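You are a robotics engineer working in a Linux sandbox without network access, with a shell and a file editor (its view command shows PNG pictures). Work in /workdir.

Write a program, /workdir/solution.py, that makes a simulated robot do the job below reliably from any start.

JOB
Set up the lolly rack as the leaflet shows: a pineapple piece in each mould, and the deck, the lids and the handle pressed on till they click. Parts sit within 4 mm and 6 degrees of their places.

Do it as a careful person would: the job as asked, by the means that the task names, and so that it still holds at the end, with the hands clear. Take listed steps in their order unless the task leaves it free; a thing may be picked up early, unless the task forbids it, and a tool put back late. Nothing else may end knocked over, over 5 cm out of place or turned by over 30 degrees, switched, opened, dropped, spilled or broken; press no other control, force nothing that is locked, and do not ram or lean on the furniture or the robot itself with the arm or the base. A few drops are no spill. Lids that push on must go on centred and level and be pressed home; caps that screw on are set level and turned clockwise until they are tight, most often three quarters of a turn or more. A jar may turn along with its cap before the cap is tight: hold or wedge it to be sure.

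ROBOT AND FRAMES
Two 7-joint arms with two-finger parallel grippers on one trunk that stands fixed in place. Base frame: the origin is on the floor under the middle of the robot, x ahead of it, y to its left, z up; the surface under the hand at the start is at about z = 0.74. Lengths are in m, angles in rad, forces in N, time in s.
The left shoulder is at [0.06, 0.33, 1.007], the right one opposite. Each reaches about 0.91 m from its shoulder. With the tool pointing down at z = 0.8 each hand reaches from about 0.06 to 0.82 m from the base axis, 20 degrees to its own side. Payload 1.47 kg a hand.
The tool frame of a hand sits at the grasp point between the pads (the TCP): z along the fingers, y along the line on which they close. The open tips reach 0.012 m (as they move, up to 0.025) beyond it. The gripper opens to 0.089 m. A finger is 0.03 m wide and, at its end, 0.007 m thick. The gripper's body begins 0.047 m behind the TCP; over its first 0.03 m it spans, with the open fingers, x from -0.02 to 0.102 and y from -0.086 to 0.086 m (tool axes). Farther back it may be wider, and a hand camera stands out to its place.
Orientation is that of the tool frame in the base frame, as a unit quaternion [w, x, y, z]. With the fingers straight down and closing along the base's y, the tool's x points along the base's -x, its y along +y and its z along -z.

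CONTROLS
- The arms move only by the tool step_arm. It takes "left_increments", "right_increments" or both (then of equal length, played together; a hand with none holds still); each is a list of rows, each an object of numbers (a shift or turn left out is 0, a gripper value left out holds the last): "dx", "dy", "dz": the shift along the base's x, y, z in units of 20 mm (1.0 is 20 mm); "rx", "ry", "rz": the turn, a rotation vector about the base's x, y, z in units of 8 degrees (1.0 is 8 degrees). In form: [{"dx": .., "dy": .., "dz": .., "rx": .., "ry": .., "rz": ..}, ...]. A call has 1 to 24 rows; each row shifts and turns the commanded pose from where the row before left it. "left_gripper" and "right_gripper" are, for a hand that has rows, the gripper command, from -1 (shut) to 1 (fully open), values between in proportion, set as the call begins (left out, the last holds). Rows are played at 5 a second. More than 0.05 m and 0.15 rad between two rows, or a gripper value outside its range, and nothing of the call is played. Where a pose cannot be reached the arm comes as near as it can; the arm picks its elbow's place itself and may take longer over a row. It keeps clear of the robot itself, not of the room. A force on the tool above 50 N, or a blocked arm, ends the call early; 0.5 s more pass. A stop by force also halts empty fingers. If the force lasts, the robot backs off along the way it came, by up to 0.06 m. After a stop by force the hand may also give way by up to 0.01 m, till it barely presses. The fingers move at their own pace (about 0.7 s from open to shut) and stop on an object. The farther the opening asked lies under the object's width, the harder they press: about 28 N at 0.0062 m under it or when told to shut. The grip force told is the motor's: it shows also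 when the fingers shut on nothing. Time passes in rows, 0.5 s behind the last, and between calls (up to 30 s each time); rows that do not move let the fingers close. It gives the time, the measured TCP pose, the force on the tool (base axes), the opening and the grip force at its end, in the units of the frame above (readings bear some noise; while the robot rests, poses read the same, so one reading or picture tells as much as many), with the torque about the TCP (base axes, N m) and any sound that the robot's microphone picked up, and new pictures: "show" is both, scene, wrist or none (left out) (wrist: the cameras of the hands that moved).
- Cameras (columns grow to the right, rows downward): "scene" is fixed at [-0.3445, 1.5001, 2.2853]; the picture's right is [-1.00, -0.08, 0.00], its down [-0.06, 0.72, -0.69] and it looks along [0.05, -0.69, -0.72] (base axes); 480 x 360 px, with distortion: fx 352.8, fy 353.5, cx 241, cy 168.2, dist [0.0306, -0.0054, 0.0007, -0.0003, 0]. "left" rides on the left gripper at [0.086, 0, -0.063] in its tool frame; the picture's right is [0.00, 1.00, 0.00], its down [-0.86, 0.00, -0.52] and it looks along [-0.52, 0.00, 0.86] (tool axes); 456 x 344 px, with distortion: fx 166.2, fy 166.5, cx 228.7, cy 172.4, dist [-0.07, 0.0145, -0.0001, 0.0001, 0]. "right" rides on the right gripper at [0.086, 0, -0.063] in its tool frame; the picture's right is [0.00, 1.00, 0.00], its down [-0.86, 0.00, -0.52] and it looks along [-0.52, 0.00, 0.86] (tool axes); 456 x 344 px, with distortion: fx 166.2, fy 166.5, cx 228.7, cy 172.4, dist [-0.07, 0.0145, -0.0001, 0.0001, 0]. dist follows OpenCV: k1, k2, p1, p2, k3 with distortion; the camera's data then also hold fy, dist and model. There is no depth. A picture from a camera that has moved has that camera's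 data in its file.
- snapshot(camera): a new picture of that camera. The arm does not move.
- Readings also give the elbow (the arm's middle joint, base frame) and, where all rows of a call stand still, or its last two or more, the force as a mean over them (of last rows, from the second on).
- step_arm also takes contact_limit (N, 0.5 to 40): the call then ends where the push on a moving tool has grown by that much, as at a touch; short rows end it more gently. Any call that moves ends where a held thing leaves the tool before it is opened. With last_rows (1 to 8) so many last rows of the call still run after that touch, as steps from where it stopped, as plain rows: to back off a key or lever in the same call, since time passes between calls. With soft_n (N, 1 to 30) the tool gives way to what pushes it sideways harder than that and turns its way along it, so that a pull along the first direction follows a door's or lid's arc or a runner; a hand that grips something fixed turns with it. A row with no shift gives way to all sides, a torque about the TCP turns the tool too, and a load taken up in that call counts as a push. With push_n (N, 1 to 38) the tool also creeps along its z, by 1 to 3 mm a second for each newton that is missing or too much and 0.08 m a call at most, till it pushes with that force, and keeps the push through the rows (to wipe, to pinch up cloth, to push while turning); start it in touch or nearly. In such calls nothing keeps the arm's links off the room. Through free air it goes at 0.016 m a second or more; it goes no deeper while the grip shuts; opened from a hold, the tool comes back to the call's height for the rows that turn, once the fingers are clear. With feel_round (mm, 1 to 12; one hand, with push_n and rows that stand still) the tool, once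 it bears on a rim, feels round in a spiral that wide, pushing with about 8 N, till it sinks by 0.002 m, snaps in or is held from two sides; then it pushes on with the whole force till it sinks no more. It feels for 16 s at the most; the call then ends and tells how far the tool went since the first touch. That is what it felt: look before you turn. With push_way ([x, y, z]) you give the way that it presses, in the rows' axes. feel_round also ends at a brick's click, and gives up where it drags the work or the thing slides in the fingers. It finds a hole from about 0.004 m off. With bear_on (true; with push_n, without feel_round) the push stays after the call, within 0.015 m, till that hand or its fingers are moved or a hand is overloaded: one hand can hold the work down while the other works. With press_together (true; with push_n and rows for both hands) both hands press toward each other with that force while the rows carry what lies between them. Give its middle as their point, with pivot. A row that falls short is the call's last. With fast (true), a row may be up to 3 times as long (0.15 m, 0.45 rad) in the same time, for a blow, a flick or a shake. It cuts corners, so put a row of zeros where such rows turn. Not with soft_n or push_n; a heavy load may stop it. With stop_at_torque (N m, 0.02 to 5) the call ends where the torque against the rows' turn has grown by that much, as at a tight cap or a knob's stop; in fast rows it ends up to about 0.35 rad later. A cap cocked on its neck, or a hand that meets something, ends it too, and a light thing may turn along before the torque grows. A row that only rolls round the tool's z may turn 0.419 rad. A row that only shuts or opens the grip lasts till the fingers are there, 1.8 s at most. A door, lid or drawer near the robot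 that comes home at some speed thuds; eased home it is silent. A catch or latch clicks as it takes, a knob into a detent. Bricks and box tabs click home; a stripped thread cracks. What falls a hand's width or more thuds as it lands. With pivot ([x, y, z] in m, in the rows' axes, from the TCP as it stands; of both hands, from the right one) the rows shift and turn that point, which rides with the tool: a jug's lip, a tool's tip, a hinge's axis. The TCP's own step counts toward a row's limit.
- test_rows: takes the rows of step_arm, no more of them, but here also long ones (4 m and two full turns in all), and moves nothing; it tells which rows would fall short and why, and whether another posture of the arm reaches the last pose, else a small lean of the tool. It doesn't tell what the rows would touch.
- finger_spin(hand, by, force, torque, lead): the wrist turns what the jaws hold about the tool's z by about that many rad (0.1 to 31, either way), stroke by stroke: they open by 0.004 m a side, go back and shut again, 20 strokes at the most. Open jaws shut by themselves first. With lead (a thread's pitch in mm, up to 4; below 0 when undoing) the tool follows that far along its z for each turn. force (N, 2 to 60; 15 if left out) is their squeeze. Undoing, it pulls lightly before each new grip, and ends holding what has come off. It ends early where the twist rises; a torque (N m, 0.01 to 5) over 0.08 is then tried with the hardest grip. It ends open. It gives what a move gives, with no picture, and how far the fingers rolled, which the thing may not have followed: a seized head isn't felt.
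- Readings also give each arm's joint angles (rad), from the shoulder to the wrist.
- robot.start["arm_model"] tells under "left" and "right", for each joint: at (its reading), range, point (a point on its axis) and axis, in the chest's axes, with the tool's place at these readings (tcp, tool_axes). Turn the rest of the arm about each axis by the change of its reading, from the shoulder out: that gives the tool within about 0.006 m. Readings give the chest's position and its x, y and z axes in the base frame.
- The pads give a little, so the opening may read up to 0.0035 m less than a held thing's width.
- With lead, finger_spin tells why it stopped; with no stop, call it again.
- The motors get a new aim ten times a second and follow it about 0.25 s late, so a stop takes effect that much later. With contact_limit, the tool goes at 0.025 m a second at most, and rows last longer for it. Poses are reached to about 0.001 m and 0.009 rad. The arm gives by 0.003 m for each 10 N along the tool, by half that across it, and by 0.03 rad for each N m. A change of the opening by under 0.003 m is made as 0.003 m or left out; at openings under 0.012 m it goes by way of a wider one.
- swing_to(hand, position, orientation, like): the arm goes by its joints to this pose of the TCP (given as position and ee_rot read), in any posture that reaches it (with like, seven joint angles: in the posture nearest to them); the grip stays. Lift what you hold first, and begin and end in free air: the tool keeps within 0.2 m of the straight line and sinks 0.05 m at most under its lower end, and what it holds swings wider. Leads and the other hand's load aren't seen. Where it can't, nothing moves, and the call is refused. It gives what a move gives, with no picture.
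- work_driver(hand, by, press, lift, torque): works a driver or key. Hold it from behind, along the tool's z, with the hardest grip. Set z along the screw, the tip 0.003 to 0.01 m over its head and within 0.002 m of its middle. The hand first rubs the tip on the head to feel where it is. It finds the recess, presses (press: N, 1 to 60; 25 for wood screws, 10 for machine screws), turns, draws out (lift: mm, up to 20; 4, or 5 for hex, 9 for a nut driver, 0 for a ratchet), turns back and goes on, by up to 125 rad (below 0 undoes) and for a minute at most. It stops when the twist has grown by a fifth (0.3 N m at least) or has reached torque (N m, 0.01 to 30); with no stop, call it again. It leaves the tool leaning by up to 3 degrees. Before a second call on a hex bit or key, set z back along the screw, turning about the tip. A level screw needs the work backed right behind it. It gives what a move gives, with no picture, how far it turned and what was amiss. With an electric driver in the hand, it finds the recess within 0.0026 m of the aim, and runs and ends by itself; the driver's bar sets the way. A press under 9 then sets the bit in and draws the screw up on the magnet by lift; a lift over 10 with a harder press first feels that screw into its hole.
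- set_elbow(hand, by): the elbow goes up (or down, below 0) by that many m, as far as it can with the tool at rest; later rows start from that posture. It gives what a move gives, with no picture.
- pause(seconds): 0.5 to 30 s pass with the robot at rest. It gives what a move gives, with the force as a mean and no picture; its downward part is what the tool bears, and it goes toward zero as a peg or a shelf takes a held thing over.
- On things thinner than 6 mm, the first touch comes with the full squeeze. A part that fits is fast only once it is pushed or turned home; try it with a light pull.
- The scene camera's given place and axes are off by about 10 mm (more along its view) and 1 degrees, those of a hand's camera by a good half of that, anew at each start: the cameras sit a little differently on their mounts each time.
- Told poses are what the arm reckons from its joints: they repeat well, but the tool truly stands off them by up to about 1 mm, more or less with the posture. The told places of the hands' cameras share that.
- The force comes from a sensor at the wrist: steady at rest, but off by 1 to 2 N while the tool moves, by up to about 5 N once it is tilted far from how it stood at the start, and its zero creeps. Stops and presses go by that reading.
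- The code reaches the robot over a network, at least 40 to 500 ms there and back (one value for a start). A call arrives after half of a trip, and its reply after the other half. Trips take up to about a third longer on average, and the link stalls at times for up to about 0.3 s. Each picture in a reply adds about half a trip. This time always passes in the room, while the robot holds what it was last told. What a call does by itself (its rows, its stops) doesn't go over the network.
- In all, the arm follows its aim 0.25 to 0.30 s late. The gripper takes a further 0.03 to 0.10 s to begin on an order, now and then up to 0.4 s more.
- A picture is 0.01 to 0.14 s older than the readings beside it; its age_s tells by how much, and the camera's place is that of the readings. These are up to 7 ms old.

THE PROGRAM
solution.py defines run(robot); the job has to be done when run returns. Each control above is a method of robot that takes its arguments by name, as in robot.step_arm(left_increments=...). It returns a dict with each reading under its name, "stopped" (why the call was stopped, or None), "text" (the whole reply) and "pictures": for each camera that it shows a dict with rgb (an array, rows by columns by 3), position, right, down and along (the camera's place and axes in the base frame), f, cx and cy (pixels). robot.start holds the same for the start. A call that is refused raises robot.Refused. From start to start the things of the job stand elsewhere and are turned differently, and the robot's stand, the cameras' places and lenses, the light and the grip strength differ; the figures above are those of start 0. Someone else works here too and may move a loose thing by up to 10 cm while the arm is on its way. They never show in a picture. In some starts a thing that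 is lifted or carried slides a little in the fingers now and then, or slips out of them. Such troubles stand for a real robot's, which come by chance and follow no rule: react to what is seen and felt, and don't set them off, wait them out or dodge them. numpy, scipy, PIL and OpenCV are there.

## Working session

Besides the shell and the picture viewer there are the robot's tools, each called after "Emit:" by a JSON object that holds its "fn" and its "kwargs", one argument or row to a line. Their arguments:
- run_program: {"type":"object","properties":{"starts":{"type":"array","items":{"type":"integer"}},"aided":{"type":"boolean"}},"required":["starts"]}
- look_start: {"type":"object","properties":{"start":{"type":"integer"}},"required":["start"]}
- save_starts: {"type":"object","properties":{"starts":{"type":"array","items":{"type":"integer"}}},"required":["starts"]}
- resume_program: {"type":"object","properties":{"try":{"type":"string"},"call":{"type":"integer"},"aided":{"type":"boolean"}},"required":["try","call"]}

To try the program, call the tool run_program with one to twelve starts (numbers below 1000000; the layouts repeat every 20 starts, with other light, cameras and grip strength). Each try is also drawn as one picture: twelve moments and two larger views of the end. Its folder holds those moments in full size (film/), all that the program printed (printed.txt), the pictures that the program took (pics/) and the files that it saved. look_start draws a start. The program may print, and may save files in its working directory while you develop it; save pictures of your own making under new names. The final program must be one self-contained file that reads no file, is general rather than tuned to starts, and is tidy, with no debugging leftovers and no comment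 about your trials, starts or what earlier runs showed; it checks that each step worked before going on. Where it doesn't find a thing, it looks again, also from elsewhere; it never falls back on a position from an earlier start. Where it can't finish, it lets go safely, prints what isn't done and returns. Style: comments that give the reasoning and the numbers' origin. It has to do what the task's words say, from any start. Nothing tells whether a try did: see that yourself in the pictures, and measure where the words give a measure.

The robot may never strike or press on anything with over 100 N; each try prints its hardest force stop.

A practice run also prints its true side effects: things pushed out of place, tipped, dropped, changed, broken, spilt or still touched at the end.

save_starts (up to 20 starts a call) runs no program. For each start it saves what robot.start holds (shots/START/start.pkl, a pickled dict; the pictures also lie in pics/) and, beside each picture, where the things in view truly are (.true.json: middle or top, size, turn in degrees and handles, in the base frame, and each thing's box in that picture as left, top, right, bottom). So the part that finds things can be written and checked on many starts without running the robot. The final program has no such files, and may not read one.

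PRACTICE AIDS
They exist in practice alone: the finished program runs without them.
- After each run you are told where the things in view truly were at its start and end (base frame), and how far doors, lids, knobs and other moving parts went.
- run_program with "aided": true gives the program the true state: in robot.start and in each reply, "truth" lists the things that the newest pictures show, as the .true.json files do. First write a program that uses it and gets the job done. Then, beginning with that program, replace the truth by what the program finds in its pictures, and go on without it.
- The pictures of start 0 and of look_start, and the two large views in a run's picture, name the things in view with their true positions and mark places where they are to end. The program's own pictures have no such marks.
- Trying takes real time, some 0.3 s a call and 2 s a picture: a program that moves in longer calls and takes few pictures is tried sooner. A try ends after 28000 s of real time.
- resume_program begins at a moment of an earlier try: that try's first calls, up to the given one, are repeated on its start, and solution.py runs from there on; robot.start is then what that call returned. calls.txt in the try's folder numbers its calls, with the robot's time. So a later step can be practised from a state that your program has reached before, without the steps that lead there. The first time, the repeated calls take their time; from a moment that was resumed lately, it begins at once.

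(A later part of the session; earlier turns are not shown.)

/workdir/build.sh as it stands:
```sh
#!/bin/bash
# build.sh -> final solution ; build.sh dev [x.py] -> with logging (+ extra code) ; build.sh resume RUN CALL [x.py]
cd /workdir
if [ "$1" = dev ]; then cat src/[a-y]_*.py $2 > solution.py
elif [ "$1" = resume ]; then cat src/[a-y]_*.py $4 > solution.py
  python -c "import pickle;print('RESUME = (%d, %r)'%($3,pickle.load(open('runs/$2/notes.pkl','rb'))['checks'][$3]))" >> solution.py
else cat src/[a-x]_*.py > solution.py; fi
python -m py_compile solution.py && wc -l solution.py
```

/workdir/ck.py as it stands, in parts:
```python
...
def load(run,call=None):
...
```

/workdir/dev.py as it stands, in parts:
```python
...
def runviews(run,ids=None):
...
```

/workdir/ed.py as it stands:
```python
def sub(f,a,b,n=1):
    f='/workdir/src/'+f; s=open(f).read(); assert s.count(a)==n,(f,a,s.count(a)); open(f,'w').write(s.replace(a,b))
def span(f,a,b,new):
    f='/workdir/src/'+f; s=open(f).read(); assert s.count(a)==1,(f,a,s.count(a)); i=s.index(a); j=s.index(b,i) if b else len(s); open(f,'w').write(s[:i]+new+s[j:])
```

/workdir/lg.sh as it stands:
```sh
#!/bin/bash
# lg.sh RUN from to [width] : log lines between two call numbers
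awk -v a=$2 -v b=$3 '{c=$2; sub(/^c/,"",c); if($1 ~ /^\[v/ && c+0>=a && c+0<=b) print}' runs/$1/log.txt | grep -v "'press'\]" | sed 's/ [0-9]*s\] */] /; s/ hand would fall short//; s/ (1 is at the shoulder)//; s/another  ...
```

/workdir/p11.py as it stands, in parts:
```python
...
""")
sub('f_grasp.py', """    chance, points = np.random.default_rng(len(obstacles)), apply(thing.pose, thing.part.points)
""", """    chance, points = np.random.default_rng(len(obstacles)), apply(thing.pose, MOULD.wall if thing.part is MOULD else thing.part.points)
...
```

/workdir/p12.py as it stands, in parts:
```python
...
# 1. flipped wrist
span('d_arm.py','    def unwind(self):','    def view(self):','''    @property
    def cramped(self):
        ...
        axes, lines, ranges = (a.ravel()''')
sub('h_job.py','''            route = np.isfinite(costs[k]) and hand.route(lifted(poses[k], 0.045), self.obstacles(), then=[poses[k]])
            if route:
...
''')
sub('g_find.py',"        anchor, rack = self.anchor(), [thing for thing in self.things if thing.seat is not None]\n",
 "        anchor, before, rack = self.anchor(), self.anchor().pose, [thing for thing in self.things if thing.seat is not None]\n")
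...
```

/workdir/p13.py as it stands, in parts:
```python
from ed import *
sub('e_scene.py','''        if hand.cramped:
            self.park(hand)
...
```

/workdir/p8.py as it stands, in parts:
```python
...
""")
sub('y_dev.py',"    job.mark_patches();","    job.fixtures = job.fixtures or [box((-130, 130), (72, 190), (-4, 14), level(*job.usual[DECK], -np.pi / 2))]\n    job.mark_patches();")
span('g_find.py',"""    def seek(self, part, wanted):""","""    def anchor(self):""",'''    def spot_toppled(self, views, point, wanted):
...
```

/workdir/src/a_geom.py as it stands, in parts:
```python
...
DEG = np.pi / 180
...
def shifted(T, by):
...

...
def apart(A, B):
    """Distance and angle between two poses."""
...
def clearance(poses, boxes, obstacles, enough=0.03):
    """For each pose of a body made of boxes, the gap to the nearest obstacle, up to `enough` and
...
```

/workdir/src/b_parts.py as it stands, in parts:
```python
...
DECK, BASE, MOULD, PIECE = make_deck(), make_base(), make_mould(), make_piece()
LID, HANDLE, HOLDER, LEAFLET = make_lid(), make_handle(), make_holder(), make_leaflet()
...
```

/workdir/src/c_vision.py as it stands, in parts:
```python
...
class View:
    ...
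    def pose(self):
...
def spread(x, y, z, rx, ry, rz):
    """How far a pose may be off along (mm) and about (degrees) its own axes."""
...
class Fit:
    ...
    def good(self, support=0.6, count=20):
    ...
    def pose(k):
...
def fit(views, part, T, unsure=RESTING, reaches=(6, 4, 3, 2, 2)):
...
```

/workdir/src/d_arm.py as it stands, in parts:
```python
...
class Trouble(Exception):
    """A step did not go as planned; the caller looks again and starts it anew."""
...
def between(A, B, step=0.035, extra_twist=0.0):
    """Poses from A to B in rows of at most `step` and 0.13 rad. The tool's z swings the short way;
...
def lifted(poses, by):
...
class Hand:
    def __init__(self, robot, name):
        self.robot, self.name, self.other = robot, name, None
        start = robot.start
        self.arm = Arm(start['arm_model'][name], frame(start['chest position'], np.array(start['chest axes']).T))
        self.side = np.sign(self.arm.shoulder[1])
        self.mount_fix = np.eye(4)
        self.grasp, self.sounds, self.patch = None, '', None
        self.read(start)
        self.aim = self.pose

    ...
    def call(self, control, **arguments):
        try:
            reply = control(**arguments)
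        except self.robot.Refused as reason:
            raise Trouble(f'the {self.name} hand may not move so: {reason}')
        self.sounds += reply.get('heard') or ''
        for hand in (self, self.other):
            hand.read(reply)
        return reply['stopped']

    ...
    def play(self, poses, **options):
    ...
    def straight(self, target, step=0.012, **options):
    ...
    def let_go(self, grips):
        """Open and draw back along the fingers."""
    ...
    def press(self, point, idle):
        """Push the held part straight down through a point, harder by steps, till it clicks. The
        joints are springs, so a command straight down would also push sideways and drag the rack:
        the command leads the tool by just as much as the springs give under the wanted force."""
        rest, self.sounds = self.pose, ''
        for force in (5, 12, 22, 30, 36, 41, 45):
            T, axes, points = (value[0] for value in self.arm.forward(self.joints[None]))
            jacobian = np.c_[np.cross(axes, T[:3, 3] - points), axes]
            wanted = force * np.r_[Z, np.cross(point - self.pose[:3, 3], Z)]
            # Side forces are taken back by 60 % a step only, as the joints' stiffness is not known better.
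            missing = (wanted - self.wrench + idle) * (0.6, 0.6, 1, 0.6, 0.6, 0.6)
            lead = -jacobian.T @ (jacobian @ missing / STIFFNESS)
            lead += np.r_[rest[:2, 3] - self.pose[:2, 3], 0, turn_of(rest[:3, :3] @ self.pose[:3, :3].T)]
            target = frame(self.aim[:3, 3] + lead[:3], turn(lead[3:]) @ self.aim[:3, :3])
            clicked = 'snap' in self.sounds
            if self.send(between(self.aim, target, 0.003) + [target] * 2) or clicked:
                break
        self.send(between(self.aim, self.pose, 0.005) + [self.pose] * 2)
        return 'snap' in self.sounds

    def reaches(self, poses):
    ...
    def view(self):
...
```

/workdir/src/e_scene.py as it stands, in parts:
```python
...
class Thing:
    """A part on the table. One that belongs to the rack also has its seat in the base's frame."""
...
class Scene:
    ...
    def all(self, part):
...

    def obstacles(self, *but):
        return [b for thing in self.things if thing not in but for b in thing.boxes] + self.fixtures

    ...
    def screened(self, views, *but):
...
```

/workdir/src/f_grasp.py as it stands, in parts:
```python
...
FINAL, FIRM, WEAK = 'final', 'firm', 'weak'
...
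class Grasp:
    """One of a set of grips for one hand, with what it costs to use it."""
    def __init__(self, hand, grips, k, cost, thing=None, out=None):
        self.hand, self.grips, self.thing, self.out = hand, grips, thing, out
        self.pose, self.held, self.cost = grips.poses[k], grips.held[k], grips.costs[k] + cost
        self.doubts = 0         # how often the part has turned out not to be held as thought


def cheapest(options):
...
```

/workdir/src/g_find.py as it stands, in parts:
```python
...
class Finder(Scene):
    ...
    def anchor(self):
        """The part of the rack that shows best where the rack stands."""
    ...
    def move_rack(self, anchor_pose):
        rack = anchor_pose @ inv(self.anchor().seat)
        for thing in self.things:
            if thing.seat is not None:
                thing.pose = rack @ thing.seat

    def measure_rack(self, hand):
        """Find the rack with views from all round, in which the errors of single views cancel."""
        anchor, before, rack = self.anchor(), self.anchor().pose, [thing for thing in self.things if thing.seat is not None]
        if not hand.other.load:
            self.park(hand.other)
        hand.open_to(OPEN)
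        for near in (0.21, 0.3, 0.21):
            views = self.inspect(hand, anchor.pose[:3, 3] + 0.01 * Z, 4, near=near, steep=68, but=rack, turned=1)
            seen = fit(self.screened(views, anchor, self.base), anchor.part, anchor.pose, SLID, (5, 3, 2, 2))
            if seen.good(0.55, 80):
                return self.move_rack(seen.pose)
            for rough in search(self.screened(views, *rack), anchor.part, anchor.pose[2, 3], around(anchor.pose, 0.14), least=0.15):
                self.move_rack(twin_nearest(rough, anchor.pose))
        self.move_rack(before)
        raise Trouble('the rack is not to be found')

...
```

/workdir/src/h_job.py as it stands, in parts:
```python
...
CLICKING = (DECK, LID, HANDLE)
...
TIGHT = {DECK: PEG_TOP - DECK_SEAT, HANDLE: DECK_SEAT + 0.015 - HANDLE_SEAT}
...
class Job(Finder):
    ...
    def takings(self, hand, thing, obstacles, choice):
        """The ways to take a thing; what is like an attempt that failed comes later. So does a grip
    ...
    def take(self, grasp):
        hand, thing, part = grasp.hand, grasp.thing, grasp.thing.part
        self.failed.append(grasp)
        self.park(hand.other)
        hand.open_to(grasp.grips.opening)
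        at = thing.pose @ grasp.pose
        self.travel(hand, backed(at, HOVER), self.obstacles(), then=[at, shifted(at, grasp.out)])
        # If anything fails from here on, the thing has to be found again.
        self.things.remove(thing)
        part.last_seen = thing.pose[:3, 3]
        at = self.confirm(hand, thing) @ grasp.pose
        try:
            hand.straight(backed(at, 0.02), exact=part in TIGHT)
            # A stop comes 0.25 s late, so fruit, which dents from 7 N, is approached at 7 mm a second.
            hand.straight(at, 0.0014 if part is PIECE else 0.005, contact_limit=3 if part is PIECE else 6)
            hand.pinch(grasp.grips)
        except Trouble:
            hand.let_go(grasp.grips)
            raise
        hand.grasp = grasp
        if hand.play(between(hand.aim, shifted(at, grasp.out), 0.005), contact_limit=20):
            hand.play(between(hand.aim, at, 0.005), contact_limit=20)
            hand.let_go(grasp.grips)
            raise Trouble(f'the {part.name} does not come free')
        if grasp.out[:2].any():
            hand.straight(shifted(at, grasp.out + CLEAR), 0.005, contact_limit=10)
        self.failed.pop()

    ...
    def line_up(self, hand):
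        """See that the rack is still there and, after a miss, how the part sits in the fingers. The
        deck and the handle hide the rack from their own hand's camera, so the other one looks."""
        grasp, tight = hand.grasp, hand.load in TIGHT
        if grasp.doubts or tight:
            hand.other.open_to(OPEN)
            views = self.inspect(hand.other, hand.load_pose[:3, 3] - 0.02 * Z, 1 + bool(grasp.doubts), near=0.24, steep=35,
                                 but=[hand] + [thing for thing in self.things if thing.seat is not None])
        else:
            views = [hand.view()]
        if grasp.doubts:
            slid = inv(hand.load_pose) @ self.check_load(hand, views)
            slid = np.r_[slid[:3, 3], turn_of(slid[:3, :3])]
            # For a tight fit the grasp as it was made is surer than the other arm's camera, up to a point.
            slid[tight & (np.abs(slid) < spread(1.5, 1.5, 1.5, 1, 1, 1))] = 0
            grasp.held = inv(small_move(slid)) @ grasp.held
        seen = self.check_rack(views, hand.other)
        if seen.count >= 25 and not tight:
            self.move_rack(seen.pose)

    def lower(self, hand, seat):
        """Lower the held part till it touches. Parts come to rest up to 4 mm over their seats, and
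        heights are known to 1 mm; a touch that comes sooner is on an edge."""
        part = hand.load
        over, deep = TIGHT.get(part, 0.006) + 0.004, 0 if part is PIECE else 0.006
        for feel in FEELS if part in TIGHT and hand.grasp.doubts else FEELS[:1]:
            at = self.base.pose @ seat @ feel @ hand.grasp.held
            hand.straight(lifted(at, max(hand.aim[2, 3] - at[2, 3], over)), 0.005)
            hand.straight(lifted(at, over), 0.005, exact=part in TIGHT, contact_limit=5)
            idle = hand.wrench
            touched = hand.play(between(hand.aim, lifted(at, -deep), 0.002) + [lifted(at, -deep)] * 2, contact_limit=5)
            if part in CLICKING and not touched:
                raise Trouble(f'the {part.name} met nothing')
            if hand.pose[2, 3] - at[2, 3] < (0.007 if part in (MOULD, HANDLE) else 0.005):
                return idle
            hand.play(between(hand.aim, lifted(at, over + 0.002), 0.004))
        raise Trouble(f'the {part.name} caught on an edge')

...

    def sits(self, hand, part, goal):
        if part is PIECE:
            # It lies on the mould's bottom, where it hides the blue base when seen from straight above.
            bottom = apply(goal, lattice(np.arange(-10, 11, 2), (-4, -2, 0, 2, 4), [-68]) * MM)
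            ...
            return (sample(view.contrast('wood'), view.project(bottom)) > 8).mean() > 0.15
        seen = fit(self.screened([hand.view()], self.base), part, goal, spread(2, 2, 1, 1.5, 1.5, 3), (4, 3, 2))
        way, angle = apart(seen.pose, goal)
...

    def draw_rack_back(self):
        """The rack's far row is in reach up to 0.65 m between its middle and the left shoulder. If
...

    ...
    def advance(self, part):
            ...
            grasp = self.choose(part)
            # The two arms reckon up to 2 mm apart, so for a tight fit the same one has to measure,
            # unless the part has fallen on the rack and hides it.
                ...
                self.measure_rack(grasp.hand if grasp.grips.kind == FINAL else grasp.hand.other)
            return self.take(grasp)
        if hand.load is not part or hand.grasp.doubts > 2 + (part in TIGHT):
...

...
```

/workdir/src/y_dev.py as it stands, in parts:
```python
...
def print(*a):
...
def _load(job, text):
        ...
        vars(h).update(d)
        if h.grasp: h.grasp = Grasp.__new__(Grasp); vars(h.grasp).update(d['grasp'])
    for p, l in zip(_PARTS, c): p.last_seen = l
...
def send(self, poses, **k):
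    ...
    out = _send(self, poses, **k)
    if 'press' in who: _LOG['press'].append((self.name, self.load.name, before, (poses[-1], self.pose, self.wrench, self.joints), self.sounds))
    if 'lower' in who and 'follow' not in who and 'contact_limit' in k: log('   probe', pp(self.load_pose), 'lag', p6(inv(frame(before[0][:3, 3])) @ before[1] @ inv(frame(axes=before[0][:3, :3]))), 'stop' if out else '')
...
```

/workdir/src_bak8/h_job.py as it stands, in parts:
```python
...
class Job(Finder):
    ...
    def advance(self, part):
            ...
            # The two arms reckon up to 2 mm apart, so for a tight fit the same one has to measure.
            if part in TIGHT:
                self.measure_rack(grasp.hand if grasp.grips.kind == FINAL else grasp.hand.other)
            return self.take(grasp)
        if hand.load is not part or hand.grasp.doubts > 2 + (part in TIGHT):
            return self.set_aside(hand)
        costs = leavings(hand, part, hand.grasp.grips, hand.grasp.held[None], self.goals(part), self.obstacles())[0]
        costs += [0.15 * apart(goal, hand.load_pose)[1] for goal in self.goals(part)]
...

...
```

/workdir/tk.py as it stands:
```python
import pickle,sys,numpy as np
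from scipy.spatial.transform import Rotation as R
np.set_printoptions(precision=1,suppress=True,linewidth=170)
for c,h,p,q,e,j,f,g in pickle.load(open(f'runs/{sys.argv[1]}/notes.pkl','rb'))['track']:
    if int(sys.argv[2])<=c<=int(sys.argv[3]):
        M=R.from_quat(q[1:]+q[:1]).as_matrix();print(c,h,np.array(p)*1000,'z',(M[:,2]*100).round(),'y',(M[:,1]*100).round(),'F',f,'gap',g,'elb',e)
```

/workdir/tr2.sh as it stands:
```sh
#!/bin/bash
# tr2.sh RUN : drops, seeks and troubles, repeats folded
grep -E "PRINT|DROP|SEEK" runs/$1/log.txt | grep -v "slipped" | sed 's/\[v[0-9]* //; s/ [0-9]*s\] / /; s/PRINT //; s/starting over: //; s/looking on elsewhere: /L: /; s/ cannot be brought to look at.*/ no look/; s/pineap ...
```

```bash
cd /workdir && ./lg.sh 024_start1 690 778 175 | grep -v "spot_\|test:\|check_load" | head -30; ./lg.sh 024_start1 195 300 150 | grep -E "take|spot_upright mould.* (0\.[7-9]|1\.0)|advance" | head -20
```

```text
[v127 c691] probe (697.4 159.0 832.8 y-93.0 t0.3) lag [0.4, 0.3, -0.4, 0.1, 0.0, -0.1] stop
[v127 c691] press (696.7 159.4 866.2 y86.4 t179.5) part at (697.4 159.0 832.8 y-93.0 t0.3) idle [ 0.3   0.4   0.4  -0.05  0.07 -0.01]
[v127 c697] let_go (696.0 159.0 831.3 y-93.1 t0.4)
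[v128 c700] fit#145 sits lid (696.1 159.3 830.3 y-93.6 t1.5) [-0.2, -0.7, -0.6, 0.1, 1.3, -0.8] 0.96 53
[v128 c700] advance lid open 1 known 1  CHECKPOINT 700
[v128 c700] take right (791.8 -172.8 764.1 y54.6 t122.9) weak g7 w14 cost 3.4 tilt 26 out [ 0.  0. 65.]
[v128 c704] swing left [-0.6, -0.5, -0.0, 2.2, 0.0, 1.5, -2.1] [-0.6, -0.5, 0.0, 2.2, 0.0, 1.5, -2.1] 
[v129 c709] fit#146 confirm lid (791.4 -173.4 764.0 y54.6 t122.1) [-0.5, -0.3, 0.3, -1.0, 0.2, 0.3] 0.94 82
[v129 c713] ['take', 'pinch'] right [796.0, -196.9, 809.7] F [-1.7, -2.0, 7.0] [0.21, 0.03, 0.04] gap 0.0096 28.2  
[v129 c713] let_go 
[v129 c715] PRINT starting over: the right hand did not get hold of the lid
[v129 c715] advance lid open 1 known 0  CHECKPOINT 715
[v136 c739] SEEK lid 0 -> 1 of 1 calls 24
[v136 c739] take right (793.2 -185.2 764.4 y-149.0 t121.7) weak g7 w63 cost 3.4 tilt 12 out [ 0.  0. 65.]
[v137 c744] fit#155 confirm lid (792.6 -185.2 763.9 y-148.6 t121.7) [0.2, 0.7, 0.1, 0.3, -0.6, 0.3] 0.91 88
[v137 c747] ['take', 'pinch'] right [790.4, -173.9, 800.4] F [-0.4, -0.5, 1.4] [0.06, -0.01, 0.01] gap 0.0608 26.7  
[v137 c748] advance lid open 1 known 0  CHECKPOINT 748
[v137 c748] hand_over right
[v137 c748] set_aside right lid
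[v137 c749] SHORT row 10: the arm is stretched; short by 0.024 m and 0.0 rad) right joints allow a turn about the tool's z of: [2.967, -3.142] chest position: [0.0, -0.0, 1.00
[v137 c750] swing right [-0.1, 0.3, 0.0, 1.5, 0.0, 1.4, -1.6] [-0.0, 0.3, -0.0, 1.5, 0.0, 1.4, -1.6] 
[v137 c750] PRINT starting over: the right hand finds nowhere to lay the lid
[v137 c750] advance lid open 1 known 0  CHECKPOINT 750
[v137 c750] hand_over right
[v137 c750] set_aside right lid
[v137 c753] ['hand_over', 'lay_down'] right [606.2, -366.9, 800.2] F [0.2, -0.2, -1.3] [0.07, 0.03, 0.0] gap 0.0608 25.8 stopped in row 16 (right hand): the forc 
[v137 c753] let_go (617.8 -365.3 765.0 y-59.3 t121.2)
[v137 c755] advance lid open 1 known 0  CHECKPOINT 755
[v144 c777] SEEK lid 0 -> 1 of 1 calls 22
[v144 c777] take right (612.3 -369.9 758.4 y108.8 t112.0) firm g1 w58 cost 0.1 tilt 8 out [ 0.  0. 65.]
[v39 c195] advance mould open 4 known 3  CHECKPOINT 195
[v43 c209] fit#41 spot_upright mould (677.3 533.2 829.5 y-89.9 t0.0) [-0.4, -0.5, 2.5, 0.0, -0.0, 0.1] 1.00 168
[v43 c209] fit#42 spot_upright mould (677.5 451.2 829.3 y-89.9 t0.0) [-0.5, -0.3, 2.3, 0.0, 0.0, -5.9] 1.00 168
[v43 c209] fit#43 spot_upright mould (677.5 369.3 829.1 y-90.0 t0.1) [-0.6, -0.2, 2.1, 0.0, 0.1, -6.0] 1.00 168
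[v43 c209] fit#44 spot_upright mould (738.0 450.6 829.4 y-89.9 t0.1) [0.1, 0.1, 2.4, -0.0, -0.0, -5.9] 1.00 168
[v43 c209] fit#47 spot_upright mould (568.8 269.0 827.4 y-112.3 t0.0) [0.1, -1.0, 0.4, -0.0, 0.0, 1.7] 0.76 32
[v43 c209] take left (738.0 450.6 829.4 y-89.9 t0.1) final g0 w32 cost 1.2 tilt 19 out [  0.   0. 100.]
[v44 c216] ['take', 'pinch'] left [737.2, 446.0, 840.6] F [0.6, 0.2, 0.1] [-0.04, 0.09, 0.03] gap 0.0317 27.5  
[v44 c217] advance mould open 4 known 4  CHECKPOINT 217
[v46 c226] advance mould open 3 known 4  CHECKPOINT 226
[v46 c226] take left (677.3 533.2 829.5 y-89.9 t0.0) final g0 w32 cost 0.2 tilt 19 out [  0.   0. 100.]
[v47 c233] ['take', 'pinch'] left [676.9, 528.2, 839.6] F [0.5, 0.3, 0.1] [-0.05, 0.09, 0.02] gap 0.0317 27.7  
[v47 c234] advance mould open 3 known 3  CHECKPOINT 234
[v49 c243] advance mould open 2 known 3  CHECKPOINT 243
[v49 c243] take left (677.5 451.2 829.3 y-89.9 t0.0) final g0 w32 cost 0.1 tilt 20 out [  0.   0. 100.]
[v50 c250] ['take', 'pinch'] left [677.9, 447.2, 840.2] F [0.6, 0.4, 0.3] [-0.06, 0.06, 0.01] gap 0.0317 27.8  
[v50 c251] advance mould open 2 known 2  CHECKPOINT 251
[v52 c262] advance mould open 1 known 2  CHECKPOINT 262
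[v52 c262] take left (677.5 369.3 829.1 y-90.0 t0.1) final g0 w32 cost 0.1 tilt 20 out [  0.   0. 100.]
[v53 c271] ['take', 'pinch'] left [678.2, 364.1, 840.3] F [0.7, 0.5, 0.2] [-0.1, 0.09, 0.01] gap 0.0317 27.4  
```

```bash
cd /workdir && python tk.py 024_start9 183 213 | grep left | cut -c1-140; grep -h "did not get there" runs/021_*/log.txt runs/024_*/log.txt | cut -c1-150; grep -h "^.*put left.*tilt [45]" runs/021_*/log.txt runs/024_*/log.txt | wc -l
```

```text
184 left [633.8 281.8 941.9] z [ 76.   1. -65.] y [   2. -100.    0.] F [0.6, -0.4, -0.7] gap 0.0536 elb [0.148, 0.2952, 1.289]
185 left [633.7 281.9 883.3] z [ 76.   1. -65.] y [   2. -100.    0.] F [0.3, -0.5, -0.7] gap 0.0536 elb [0.1931, 0.2961, 1.2712]
186 left [633.7 281.6 937.3] z [ 76.   1. -65.] y [   2. -100.    0.] F [0.4, -0.5, -0.8] gap 0.0536 elb [0.152, 0.2981, 1.288]
188 left [633.3 281.7 942.3] z [ 76.   1. -64.] y [   1. -100.    0.] F [0.4, -0.5, -0.8] gap 0.0536 elb [0.1488, 0.301, 1.2899]
197 left [635.  281.5 942.9] z [ 77.   1. -63.] y [   1. -100.   -1.] F [0.4, -0.5, -0.6] gap 0.0536 elb [0.151, 0.2989, 1.2893]
198 left [635.3 281.  885.4] z [ 77.   1. -63.] y [   1. -100.   -1.] F [0.1, -0.7, -0.1] gap 0.0536 elb [0.195, 0.2959, 1.27]
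199 left [634.7 281.5 936.7] z [ 77.   1. -63.] y [   1. -100.   -1.] F [0.3, -0.5, -0.7] gap 0.0536 elb [0.1552, 0.299, 1.287]
203 left [633.8 282.3 937.8] z [ 77.   1. -63.] y [   1. -100.    0.] F [0.2, -0.8, -0.6] gap 0.0536 elb [0.154, 0.3019, 1.288]
211 left [633.8 283.1 937.3] z [ 78.   2. -62.] y [   1. -100.   -2.] F [0.2, -0.6, -0.7] gap 0.0536 elb [0.1562, 0.2999, 1.2868]
212 left [634.3 282.8 885.3] z [ 78.   2. -62.] y [   1. -100.   -2.] F [0.1, -0.8, 0.2] gap 0.0536 elb [0.197, 0.2951, 1.2689]
213 left [634.  283.8 931.8] z [ 78.   2. -62.] y [   1. -100.   -2.] F [0.1, -0.8, -0.7] gap 0.0536 elb [0.1609, 0.2991, 1.285]
[v58 c308 516s] PRINT starting over: the left hand did not get there: stopped in row 4 (left hand): the force on the tool changed by as much as was as
[v64 c321 571s] PRINT starting over: the left hand did not get there: stopped in row 13 (left hand): the force on the tool changed by as much as was a
[v36 c186 361s] PRINT starting over: the left hand did not get there: stopped in row 14 (left hand): the force on the tool changed by as much as was a
[v38 c199 386s] PRINT starting over: the left hand did not get there: stopped in row 14 (left hand): the force on the tool changed by as much as was a
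[v40 c213 413s] PRINT starting over: the left hand did not get there: stopped in row 13 (left hand): the force on the tool changed by as much as was a
10
```

```bash
cd /workdir && cat dev.py | head -30; cat > t36.py <<'EOF'
from ck import *
import sys,glob
for r in sorted(glob.glob('runs/021_*')+glob.glob('runs/024_*')):
    r=r[5:]
    if r=='024_start2': continue
    N=pickle.load(open(f'runs/{r}/notes.pkl','rb'))
    f=[f for f in N['fits'] if f[0]=='measure_rack' and f[1]=='deck'][-1]
    job=load(r); V=runviews(r,f[2]); job.move_rack(f[4]); out=[]
    if r=='024_start10': print(f[2])
    for lid in job.all(LID):
        s=fit(job.screened(V,lid,*job.all(MOULD)),LID,lid.pose,spread(8,8,3,8,8,4),(12,8,5,3,2))
        w,a=apart(s.pose,lid.pose); out.append('%.1f/%.0f/%.2f/%d'%(w*1000,a/DEG,s.support,s.count))
    print(r,*out)
EOF
python t36.py
```

```text
# offline loader of the solution's sources
import os; os.environ.setdefault('OMP_NUM_THREADS','1')
import glob,pickle,json,time
for _f in sorted(glob.glob('/workdir/src/[a-x]_*.py')): exec(compile(open(_f).read(),_f,'exec'))
np.set_printoptions(precision=1,suppress=True,linewidth=170)
class H:
    gap=0; load=None
    def __init__(s,c=None): s.mount_fix=np.eye(4) if c is None else small_move(np.array(c[:6])); s.pose=np.eye(4)
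def mkview(p,h,boxes=()):
    h.pose=frame(p['tp'],p['tR']); return View(p,h,placed(h.pose,gripper_boxes(p['gap']))).hide(boxes)
def startviews(i,hands=None):
    d=pickle.load(open(f'/workdir/shots/{i}/start.pkl','rb'));o=[]
    for n in('left','right'):
        p=dict(d['pictures'][n]);q=d[n+'_ee_rot'];p.update(tp=d[n+'_position'],tR=Rotation.from_quat(q[1:]+q[:1]).as_matrix(),gap=OPEN);o.append(mkview(p,H()))
    return o
def truth(i):
    T={}
    for t in json.load(open(f'/workdir/shots/{i}/pics/000_left.true.json'))['things']:T.setdefault(t['name'],[]).append(t)
    return T
def pp(T): return '(%.1f %.1f %.1f y%.1f t%.1f)'%(*(T[:3,3]*1000),yaw_of(T)/DEG,tilt_of(T)/DEG)
def draw(v,items=(),sc=2,crop=None,depth=False):
    im=cv2.resize(np.clip(v.rgb[:,:,::-1],0,255).astype('u1'),None,fx=sc,fy=sc,interpolation=cv2.INTER_CUBIC);al=[]
    if depth:
        m=cv2.resize((v.depth<depth).astype('u1'),None,fx=sc,fy=sc,interpolation=cv2.INTER_NEAREST);cv2.drawContours(im,cv2.findContours(m,cv2.RETR_LIST,cv2.CHAIN_APPROX_NONE)[0],-1,(0,255,255),1)
    for part,T in items:
        if len(part.points): uv=v.outline(part,T)[1]
        else: uv=v.project(apply(T@part.boxes[0][0],lattice(np.linspace(-1,1,20),[0],[-1,1])*part.boxes[0][1]))
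        al.append(uv)
        for q in (uv+.5)*sc-.5: cv2.circle(im,(int(round(q[0])),int(round(q[1]))),1,(255,0,255),-1)
    if crop is not None and al and len(np.vstack(al)):
021_start0 1.1/3/0.94/170 0.8/3/0.89/194 0.7/3/0.88/199 0.9/2/0.87/157 0.7/2/0.82/168 1.0/2/0.78/150
021_start10 1.2/1/0.82/165 2.0/2/0.80/140 1.0/2/0.86/175 2.1/3/0.74/142 1.6/2/0.77/170 1.4/3/0.82/188
021_start11 0.9/2/0.87/192 1.0/3/0.88/192 1.0/2/0.83/173 1.0/2/0.83/172 0.7/2/0.84/174 0.5/2/0.79/170
021_start12 0.7/2/0.87/165 0.8/2/0.83/171 0.8/2/0.89/196 1.2/2/0.82/153 0.9/2/0.88/186 0.8/2/0.89/178
021_start13 0.9/2/0.84/176 0.6/2/0.82/163 0.8/2/0.88/151 0.7/2/0.87/151 1.0/2/0.90/169 0.8/2/0.84/169
021_start14 0.7/2/0.88/168 0.8/2/0.83/189 0.9/1/0.90/178 1.0/1/0.86/168 0.8/2/0.85/187 0.8/2/0.83/175
021_start15 0.9/2/0.84/188 0.9/1/0.86/127 1.2/1/0.90/202 1.4/1/0.79/108 1.0/1/0.90/127 0.8/1/0.86/164
021_start16 0.9/1/0.88/144 0.2/2/0.83/170 0.9/3/0.84/183 0.5/2/0.79/166 1.0/3/0.88/151 1.2/2/0.87/178
021_start3 0.7/3/0.87/166 0.5/1/0.87/144 0.8/2/0.82/125 1.3/3/0.89/184 1.1/4/0.87/174 1.4/2/0.81/119
021_start4 0.8/1/0.87/177 0.9/1/0.89/181 0.6/1/0.83/151 0.9/3/0.75/143 0.6/2/0.77/166 0.4/3/0.80/181
021_start7 0.7/4/0.74/169 0.6/4/0.76/176 0.6/4/0.73/167 0.9/3/0.82/159 0.7/3/0.75/145 1.0/3/0.78/142
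021_start9 1.2/4/0.76/157 1.0/3/0.76/175 1.0/1/0.86/184 1.6/2/0.82/149 1.6/1/0.83/161 0.8/3/0.79/192
024_start1 1.2/2/0.88/178 1.2/1/0.91/188 0.9/2/0.88/181 1.0/3/0.79/170 0.9/3/0.84/197 1.2/3/0.85/177
[179, 180, 181, 182]
024_start10 1.4/2/0.79/158 1.8/1/0.80/135 0.7/1/0.83/166 1.9/3/0.74/140 1.1/3/0.73/163 10.2/16/0.66/172
024_start18 0.9/2/0.82/183 1.4/2/0.75/161 1.0/2/0.79/138 0.9/3/0.69/138 1.0/2/0.76/179 0.8/1/0.79/158
024_start3 0.9/2/0.86/182 0.4/3/0.80/173 0.7/3/0.80/166 1.1/2/0.76/162 0.8/3/0.82/175 1.5/3/0.80/173
024_start5 0.7/2/0.78/136 0.4/3/0.79/162 0.9/3/0.79/166 0.6/2/0.79/154 0.5/2/0.84/168 0.7/2/0.89/175
024_start6 0.9/2/0.80/176 0.8/2/0.88/175 0.8/1/0.89/180 0.9/2/0.90/171 0.7/3/0.78/174 0.3/3/0.77/148
024_start9 0.6/4/0.87/121 1.0/3/0.82/173 0.7/2/0.83/167 1.1/2/0.82/141 0.2/1/0.80/156 1.2/2/0.81/187
```

```bash
cd /workdir && cat > p14.py <<'EOF'
from ed import *
# A: a click counts whenever it is heard
sub('d_arm.py',"        self.grasp, self.sounds, self.patch = None, '', None\n","        self.grasp, self.patch = None, None\n")
sub('d_arm.py',"        self.sounds += reply.get('heard') or ''\n","        if self.load and 'snap' in (reply.get('heard') or ''):\n            self.grasp.clicked = True\n")
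sub('d_arm.py',"        rest, self.sounds = self.pose, ''\n","        rest = self.pose\n")
sub('d_arm.py',"            clicked = 'snap' in self.sounds\n","            clicked = self.grasp.clicked\n")
sub('d_arm.py',"        return 'snap' in self.sounds\n","        return self.grasp.clicked\n")
sub('f_grasp.py',"not to be held as thought\n","not to be held as thought\n        self.clicked = False\n")
sub('y_dev.py',", self.sounds))",", self.grasp.clicked))")
sub('y_dev.py',"h.grasp = Grasp.__new__(Grasp); ","h.grasp = Grasp.__new__(Grasp); h.grasp.clicked = False; ")
sub('h_job.py','''            if part in CLICKING and not touched:
''','''            if hand.grasp.clicked:      # the touch was enough; if the hand then gave way, it took the mould along
                hand.play(between(hand.aim, lifted(hand.aim, min(at[2, 3] - hand.aim[2, 3], 0)), 0.002))
                return idle
            if part in CLICKING and not touched:
''')
# B: leaning moulds
sub('e_scene.py',"    def obstacles(self, *but):","    def rack(self):\n        return [thing for thing in self.things if thing.seat is not None]\n\n    def obstacles(self, *but):")
sub('g_find.py',"self.anchor().pose, [thing for thing in self.things if thing.seat is not None]\n","self.anchor().pose, self.rack()\n")
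sub('g_find.py','''        for thing in self.things:
            if thing.seat is not None:
                thing.pose = rack @ thing.seat
''','''        for thing in self.rack():
            thing.pose = rack @ thing.seat
''')
sub('g_find.py',"                return self.move_rack(seen.pose)\n","                self.move_rack(seen.pose)\n                return views\n")
sub('h_job.py','''near=0.24, steep=35,
                                 but=[hand] + [thing for thing in self.things if thing.seat is not None])''','''near=0.24, steep=35,
                                 but=[hand] + self.rack())''')
span('h_job.py',"            # The two arms reckon up to 2 mm apart","            return self.take(grasp)",'''            if part in TIGHT:
                if clearance(grasp.thing.pose, part.boxes, [b for thing in self.rack() for b in thing.boxes]) < 0.01:
                    grasp.doubts = np.inf       # it has fallen on the rack, which has to be looked over without it
                else:       # the two arms reckon up to 2 mm apart, so for a tight fit the same one has to measure
                    self.check_lids(self.measure_rack(grasp.hand if grasp.grips.kind == FINAL else grasp.hand.other))
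''')
sub('h_job.py',"    def draw_rack_back(self):",'''    def check_lids(self, views):
        """What is drawn off the rack may leave a mould leaning beside its pocket, which takes the lid
        10 mm off its place. Lids that sit are seen within 2 mm and 4 degrees."""
        for lid in self.all(LID):
            seen = fit(self.screened(views, lid, *self.all(MOULD)), LID, lid.pose, spread(8, 8, 3, 8, 8, 4), (12, 8, 5, 3, 2))
            if seen.good(LID.support) and (np.array(apart(seen.pose, lid.pose)) > (0.004, 8 * DEG)).any():
                self.straighten(lid, Thing(LID, seen.pose))

    def straighten(self, lid, leaning):
        """Raise a leaning mould by its lid, just out of the 4 mm pocket, and let it down upright."""
        grasps = cheapest(grasp for hand in self.hands for grasp in self.takings(hand, leaning, self.obstacles(lid), LID.grips[:1]))
        if not grasps:
            raise Trouble('a mould leans, and no hand can get at its lid')
        grasp, hand, things = grasps[0], grasps[0].hand, self.things
        self.things, grasp.out = [leaning if thing is lid else thing for thing in things], 0.008 * Z
        try:
            self.take(grasp)
            hand.straight(shifted(lid.pose @ grasp.held, grasp.out), 0.002, contact_limit=10)
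            hand.play(between(hand.aim, lid.pose @ grasp.held, 0.002), contact_limit=5)
        finally:
            self.things, LID.last_seen = things, None
            if hand.load:
                hand.let_go(grasp.grips)
        if not self.sits(hand, LID, lid.pose, lid):
            raise Trouble('a mould still leans')

    def draw_rack_back(self):''')
sub('h_job.py',"    def sits(self, hand, part, goal):","    def sits(self, hand, part, goal, *known):")
sub('h_job.py',"fit(self.screened([hand.view()], self.base), part, goal,","fit(self.screened([hand.view()], self.base, *known), part, goal,")
EOF
python p14.py; grep CHECKPOINT runs/024_start10/log.txt | awk '{print $NF}' | tail -14 | tr '\n' ' '; ./build.sh resume 024_start10 866
```

```text
685 690 722 738 757 783 788 825 857 866 917 973 990 1007 2210 solution.py
```

Emit:
{"fn": "resume_program", "kwargs": {
  "try": "024_start10",
  "call": 866
}}

```text
start 10: the program ran to its end; ended at 1651 s after 118 calls; force stops 0; side effects: none; picture: runs/025_start10/film.png
truly, at the start (base frame, m): lolly rack base middle [0.658, 0.14, 0.772], turned -90.0 degrees; tall lolly mould middle [0.738, 0.532, 0.786], turned -90.0 degrees; pineapple piece middle [0.476, 0.196, 0.752], turned -82.0 degrees; tall lolly mould middle [0.738, 0.45, 0.786], turned -90.0 degrees; pineapple piece middle [0.485, 0.134, 0.752], turned 104.0 degrees; tall lolly mould middle [0.88, 0.443, 0.782], turned 76.0 degrees; pineapple piece middle [0.493, 0.08, 0.752], turned -91.0 degrees; tall lolly mould middle [0.678, 0.532, 0.786], turned -90.0 degrees; pineapple piece middle [0.518, 0.203, 0.752], turned 105.0 degrees; tall lolly mould middle [0.678, 0.45, 0.786], turned -90.0 degrees; pineapple piece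 middle [0.527, 0.14, 0.752], turned -83.0 degrees; tall lolly mould middle [0.808, 0.463, 0.782], turned -10.0 degrees; pineapple piece middle [0.535, 0.085, 0.752], turned 93.0 degrees; rack deck middle [0.58, 0.45, 0.754], turned -90.0 degrees; stick lid middle [0.67, -0.059, 0.792], turned -88.0 degrees; stick lid middle [0.626, -0.139, 0.774], turned -78.0 degrees
truly, at the end (base frame, m): lolly rack base middle [0.658, 0.14, 0.772], turned -90.0 degrees; tall lolly mould middle [0.694, 0.207, 0.788], turned -90.0 degrees; pineapple piece middle [0.693, 0.213, 0.762], turned 124.0 degrees; tall lolly mould middle [0.622, 0.072, 0.788], turned -89.0 degrees; tall lolly mould middle [0.694, 0.073, 0.788], turned 90.0 degrees; tall lolly mould middle [0.694, 0.139, 0.788], turned 90.0 degrees; tall lolly mould middle [0.621, 0.139, 0.788], turned -90.0 degrees; tall lolly mould middle [0.621, 0.208, 0.788], turned -90.0 degrees; rack deck middle [0.658, 0.14, 0.806], turned -90.0 degrees; stick lid middle [0.622, 0.072, 0.824], turned -89.0 degrees; stick lid middle [0.694, 0.073, 0.824], turned 90.0 degrees; stick lid middle [0.621, 0.139, 0.824], turned 91.0 degrees; stick lid middle [0.621, 0.208, 0.824], turned -90.0 degrees; stick lid middle [0.694, 0.207, 0.824], turned 91.0 degrees; stick lid middle [0.694, 0.139, 0.824], turned -90.0 degrees; carrying handle middle [0.658, 0.14, 0.851], turned -90.0 degrees
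1651 s, 1 notes; last: The rack is set up.
```

```bash
cd /workdir && ./lg.sh 025_start10 866 990 150 | grep -E "take|check_lids|sits|let_go|put " | head -16; ./build.sh resume 024_start2 530
```

```text
[v10 c912] fit#9 check_lids lid (624.3 72.4 830.1 y-89.0 t1.1) [-0.9, 0.7, -0.5, -0.9, -1.0, 0.5] 0.82 167
[v10 c912] fit#10 check_lids lid (622.1 209.1 831.2 y-89.7 t1.4) [-1.6, -0.3, 0.3, 0.1, -1.4, -0.2] 0.80 143
[v10 c912] fit#11 check_lids lid (622.8 139.9 831.0 y-89.0 t1.8) [-0.5, -0.2, 0.2, 1.5, -0.6, 0.5] 0.87 177
[v10 c912] fit#12 check_lids lid (694.7 209.4 831.7 y-90.0 t2.8) [-1.3, 0.3, 0.6, -2.5, -1.7, -0.5] 0.73 141
[v10 c912] fit#13 check_lids lid (695.4 140.5 831.3 y-89.2 t2.6) [-0.4, 0.4, 0.3, -2.8, -0.2, 0.3] 0.75 170
[v10 c912] fit#14 check_lids lid (704.9 73.7 833.4 y-90.0 t15.7) [-1.6, 9.3, 2.5, -15.9, -0.6, -0.6] 0.67 175
[v10 c912] take left (704.9 73.7 833.4 y-90.0 t15.7) final g0 w10 cost 2.6 tilt 61 out [0. 0. 8.]
[v11 c924] ['take', 'pinch'] left [711.5, 87.6, 862.3] F [-0.9, 1.6, -0.2] [-0.18, -0.09, 0.19] gap 0.0091 27.7  
[v11 c927] let_go (694.8 72.2 831.2 y-89.8 t0.1)
[v12 c930] fit#16 sits lid (694.7 72.1 830.7 y-90.5 t0.6) [-0.0, -0.9, -0.2, 0.2, 0.4, -1.0] 0.88 35
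[v12 c930] take left (661.0 412.5 761.9 y-111.3 t94.6) firm g1 w7 cost 0.0 tilt 5 out [ 0.  0. 45.]
[v13 c939] ['take', 'pinch'] left [595.5, 510.0, 779.8] F [-0.4, 1.5, -0.4] [-0.22, -0.05, -0.01] gap 0.0099 28.1  
[v15 c953] let_go (559.5 -140.9 929.8 y-46.5 t73.5)
[v17 c957] put right (659.1 139.8 798.9 y-89.5 t0.2) tilt 50
[v18 c976] let_go (658.0 139.6 797.8 y-89.4 t0.1)
[v19 c979] fit#27 sits handle (659.4 139.0 799.2 y-89.6 t1.1) [0.8, 0.2, 0.3, 0.4, 0.9, -0.1] 0.99 87
2210 solution.py
```

Emit:
{"fn": "resume_program", "kwargs": {
  "try": "024_start2",
  "call": 530
}}

```text
start 2: the program ran to its end; ended at 1367 s after 230 calls; force stops 0; side effects: none; picture: runs/026_start2/film.png
truly, at the start (base frame, m): lolly rack base middle [0.606, 0.134, 0.772], turned -93.0 degrees; tall lolly mould middle [0.695, 0.509, 0.786], turned -92.0 degrees; pineapple piece middle [0.402, 0.199, 0.752], turned -91.0 degrees; tall lolly mould middle [0.693, 0.427, 0.786], turned -92.0 degrees; pineapple piece middle [0.401, 0.136, 0.752], turned 95.0 degrees; tall lolly mould middle [0.817, 0.438, 0.782], turned 35.0 degrees; pineapple piece middle [0.401, 0.081, 0.752], turned -100.0 degrees; tall lolly mould middle [0.635, 0.511, 0.786], turned -92.0 degrees; pineapple piece middle [0.444, 0.199, 0.752], turned 96.0 degrees; tall lolly mould middle [0.633, 0.429, 0.786], turned -92.0 degrees; pineapple piece middle [0.443, 0.135, 0.752], turned -92.0 degrees; tall lolly mould middle [0.63, 0.347, 0.786], turned -92.0 degrees; pineapple piece middle [0.443, 0.08, 0.752], turned 84.0 degrees; rack deck middle [0.535, 0.432, 0.754], turned -92.0 degrees; stick lid middle [0.62, -0.073, 0.792], turned -92.0 degrees; stick lid middle [0.617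, -0.155, 0.792], turned -92.0 degrees
truly, at the end (base frame, m): lolly rack base middle [0.604, 0.134, 0.772], turned -92.0 degrees; tall lolly mould middle [0.569, 0.135, 0.788], turned -92.0 degrees; tall lolly mould middle [0.565, 0.067, 0.788], turned -92.0 degrees; tall lolly mould middle [0.571, 0.204, 0.788], turned -92.0 degrees; tall lolly mould middle [0.642, 0.2, 0.788], turned -92.0 degrees; tall lolly mould middle [0.64, 0.133, 0.788], turned -92.0 degrees; pineapple piece middle [0.643, 0.209, 0.762], turned 125.0 degrees; tall lolly mould middle [0.637, 0.064, 0.788], turned -92.0 degrees; rack deck middle [0.604, 0.134, 0.806], turned -92.0 degrees; stick lid middle [0.565, 0.067, 0.824], turned -92.0 degrees; stick lid middle [0.569, 0.135, 0.824], turned -94.0 degrees; stick lid middle [0.637, 0.064, 0.824], turned -92.0 degrees; stick lid middle [0.642, 0.2, 0.824], turned -92.0 degrees; stick lid middle [0.571, 0.204, 0.824], turned -92.0 degrees; stick lid middle [0.64, 0.133, 0.824], turned -92.0 degrees; carrying handle middle [0.604, 0.134, 0.851], turned -92.0 degrees
1366 s, 2 notes; last: The rack is set up.
```

```bash
cd /workdir; awk '{c=$2; sub(/^c/,"",c); if($1 ~ /^\[v/ && c+0>=530 && c+0<=556) print}' runs/026_start2/log.txt | sed 's/ [0-9]*s\] */] /' | cut -c1-175; ./tr2.sh 026_start2
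```

```text
[v-1 c530] advance lid open 4 known 3  CHECKPOINT 530
[v-1 c530] put right (568.3 136.1 830.9 y-92.3 t0.0) tilt 20
[v0 c533] fit#0 check_rack deck (604.1 135.0 795.9 y-92.2 t0.0) [-0.4, -0.2, 0.0, 0.0, 0.0, 0.1] 1.00 31
[v0 c538] probe (568.3 137.2 843.8 y-92.1 t0.2) lag [0.5, 1.0, 2.0, 0.1, 0.3, -0.0] stop
[v0 c540] PRINT starting over: the lid caught on an edge
[v0 c540] advance lid open 4 known 3  CHECKPOINT 540
[v0 c540] put right (568.1 136.4 830.9 y-92.2 t0.0) tilt 20
[v2 c550] fit#1 check_load lid (568.8 135.0 890.6 y-91.6 t2.4) [1.4, 0.9, -10.4, -0.7, -2.5, 0.5] 0.43 49
[v2 c550] fit#2 check_load lid (568.8 135.0 889.7 y-90.3 t2.5) [1.5, 0.9, -11.3, -1.0, -2.4, 1.7] 0.79 90
[v2 c550] fit#3 check_load lid (567.9 131.4 894.9 y-90.7 t25.6) [-6.3, 0.2, -4.4, 2.6, -10.9, 1.3] 0.23 19
[v2 c550] fit#4 check_load lid (568.7 135.0 889.7 y-90.2 t2.5) [14.3, 0.9, -10.7, -1.2, -17.4, 1.7] 0.81 91
[v2 c550] fit#5 check_rack deck (605.1 134.4 795.8 y-92.5 t0.0) [0.6, 1.0, -0.1, 0.0, -0.0, -0.2] 1.00 109
[v2 c553] probe (569.5 135.9 831.7 y-92.4 t0.1) lag [0.3, 0.2, -0.2, 0.0, 0.1, 0.0] stop
[v2 c553] press (567.4 129.6 880.6 y86.1 t157.5) part at (569.5 135.9 831.7 y-92.4 t0.1) idle [-0.1   0.4   0.1  -0.08 -0.01 -0.01]
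[v2 c554] ['put', 'press'] right [566.5, 129.0, 880.3] F [1.3, 1.1, 4.3] [0.09, -0.11, 0.0] gap 0.0092 28.4  
[v2 c555] ['put', 'press'] right [566.3, 128.7, 879.2] F [3.1, 2.1, 11.0] [0.33, -0.2, 0.04] gap 0.0092 27.8  snap
[v2 c556] ['put', 'press'] right [565.9, 128.1, 878.9] F [3.8, 2.6, 21.2] [0.39, -0.16, 0.06] gap 0.0092 27.7  
c540 the lid caught on an edge | c760 The rack is set up.
```

```bash
cd /workdir && cat > p15.py <<'EOF'
from ed import *
sub('h_job.py','''            if hand.grasp.clicked:      # the touch was enough; if the hand then gave way, it took the mould along
                hand.play(between(hand.aim, lifted(hand.aim, min(at[2, 3] - hand.aim[2, 3], 0)), 0.002))
                return idle
''','')
sub('h_job.py',"            if hand.pose[2, 3] - at[2, 3] < (0.007","            if hand.grasp.clicked or hand.pose[2, 3] - at[2, 3] < (0.007")
sub('h_job.py','''        except Trouble:
            hand.play(between(hand.aim, lifted(hand.aim, at[2, 3] + part.rise - hand.aim[2, 3]), 0.005), contact_limit=20)
            raise
''','''        except Trouble:
            # A part that has slid down in the fingers touches early and may click at that; then it stays.
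            if not grasp.clicked:
                hand.play(between(hand.aim, lifted(hand.aim, at[2, 3] + part.rise - hand.aim[2, 3]), 0.005), contact_limit=20)
                raise
''')
EOF
python p15.py; cat > x8.py <<'EOF'
# test: lids are touched hard, so that they click early; every other one is thought 14 mm higher than it is
_s8 = Hand.send
def send(self, poses, **k):
    who = [f.name for f in _tb.extract_stack()[:-1]]
    if 'lower' in who and self.load is LID and 'contact_limit' in k: k['contact_limit'] = 22
    return _s8(self, poses, **k)
Hand.send = send
_l8 = Job.lower
def lower(self, hand, seat):
    if hand.load is LID and len(self.open_seats[LID]) == 3 and not hand.grasp.doubts: hand.grasp.held = lifted(hand.grasp.held, -0.018)
    return _l8(self, hand, seat)
Job.lower = lower
EOF
./build.sh resume 024_start2 530 x8.py
```

```text
2221 solution.py
```

Emit:
{"fn": "resume_program", "kwargs": {
  "try": "024_start2",
  "call": 530
}}

```text
start 2: the program ran to its end; ended at 1816 s after 455 calls; force stops 0; side effects: none; picture: runs/027_start2/film.png
truly, at the start (base frame, m): lolly rack base middle [0.606, 0.134, 0.772], turned -93.0 degrees; tall lolly mould middle [0.695, 0.509, 0.786], turned -92.0 degrees; pineapple piece middle [0.402, 0.199, 0.752], turned -91.0 degrees; tall lolly mould middle [0.693, 0.427, 0.786], turned -92.0 degrees; pineapple piece middle [0.401, 0.136, 0.752], turned 95.0 degrees; tall lolly mould middle [0.817, 0.438, 0.782], turned 35.0 degrees; pineapple piece middle [0.401, 0.081, 0.752], turned -100.0 degrees; tall lolly mould middle [0.635, 0.511, 0.786], turned -92.0 degrees; pineapple piece middle [0.444, 0.199, 0.752], turned 96.0 degrees; tall lolly mould middle [0.633, 0.429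, 0.786], turned -92.0 degrees; pineapple piece middle [0.443, 0.135, 0.752], turned -92.0 degrees; tall lolly mould middle [0.63, 0.347, 0.786], turned -92.0 degrees; pineapple piece middle [0.443, 0.08, 0.752], turned 84.0 degrees; rack deck middle [0.535, 0.432, 0.754], turned -92.0 degrees; stick lid middle [0.62, -0.073, 0.792], turned -92.0 degrees; stick lid middle [0.617, -0.155, 0.792], turned -92.0 degrees
truly, at the end (base frame, m): lolly rack base middle [0.605, 0.135, 0.772], turned -92.0 degrees; tall lolly mould middle [0.57, 0.135, 0.788], turned -92.0 degrees; pineapple piece middle [0.565, 0.074, 0.758], turned 82.0 degrees; tall lolly mould middle [0.566, 0.068, 0.788], turned -92.0 degrees; pineapple piece middle [0.642, 0.126, 0.762], turned 118.0 degrees; tall lolly mould middle [0.572, 0.204, 0.788], turned -92.0 degrees; pineapple piece middle [0.573, 0.205, 0.758], turned -102.0 degrees; tall lolly mould middle [0.643, 0.201, 0.788], turned -92.0 degrees; pineapple piece middle [0.571, 0.127, 0.762], turned 111.0 degrees; tall lolly mould middle [0.642, 0.133, 0.788], turned -92.0 degrees; rack deck middle [0.605, 0.135, 0.806], turned -92.0 degrees; stick lid middle [0.566, 0.068, 0.824], turned -92.0 degrees; stick lid middle [0.57, 0.135, 0.824], turned -92.0 degrees; stick lid middle [0.638, 0.066, 0.824], turned -92.0 degrees; stick lid middle [0.643, 0.201, 0.824], turned -92.0 degrees; stick lid middle [0.572, 0.204, 0.824], turned 89.0 degrees
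1816 s, 14 notes; last: Not in place: 1 x lid, 1 x handle.
```

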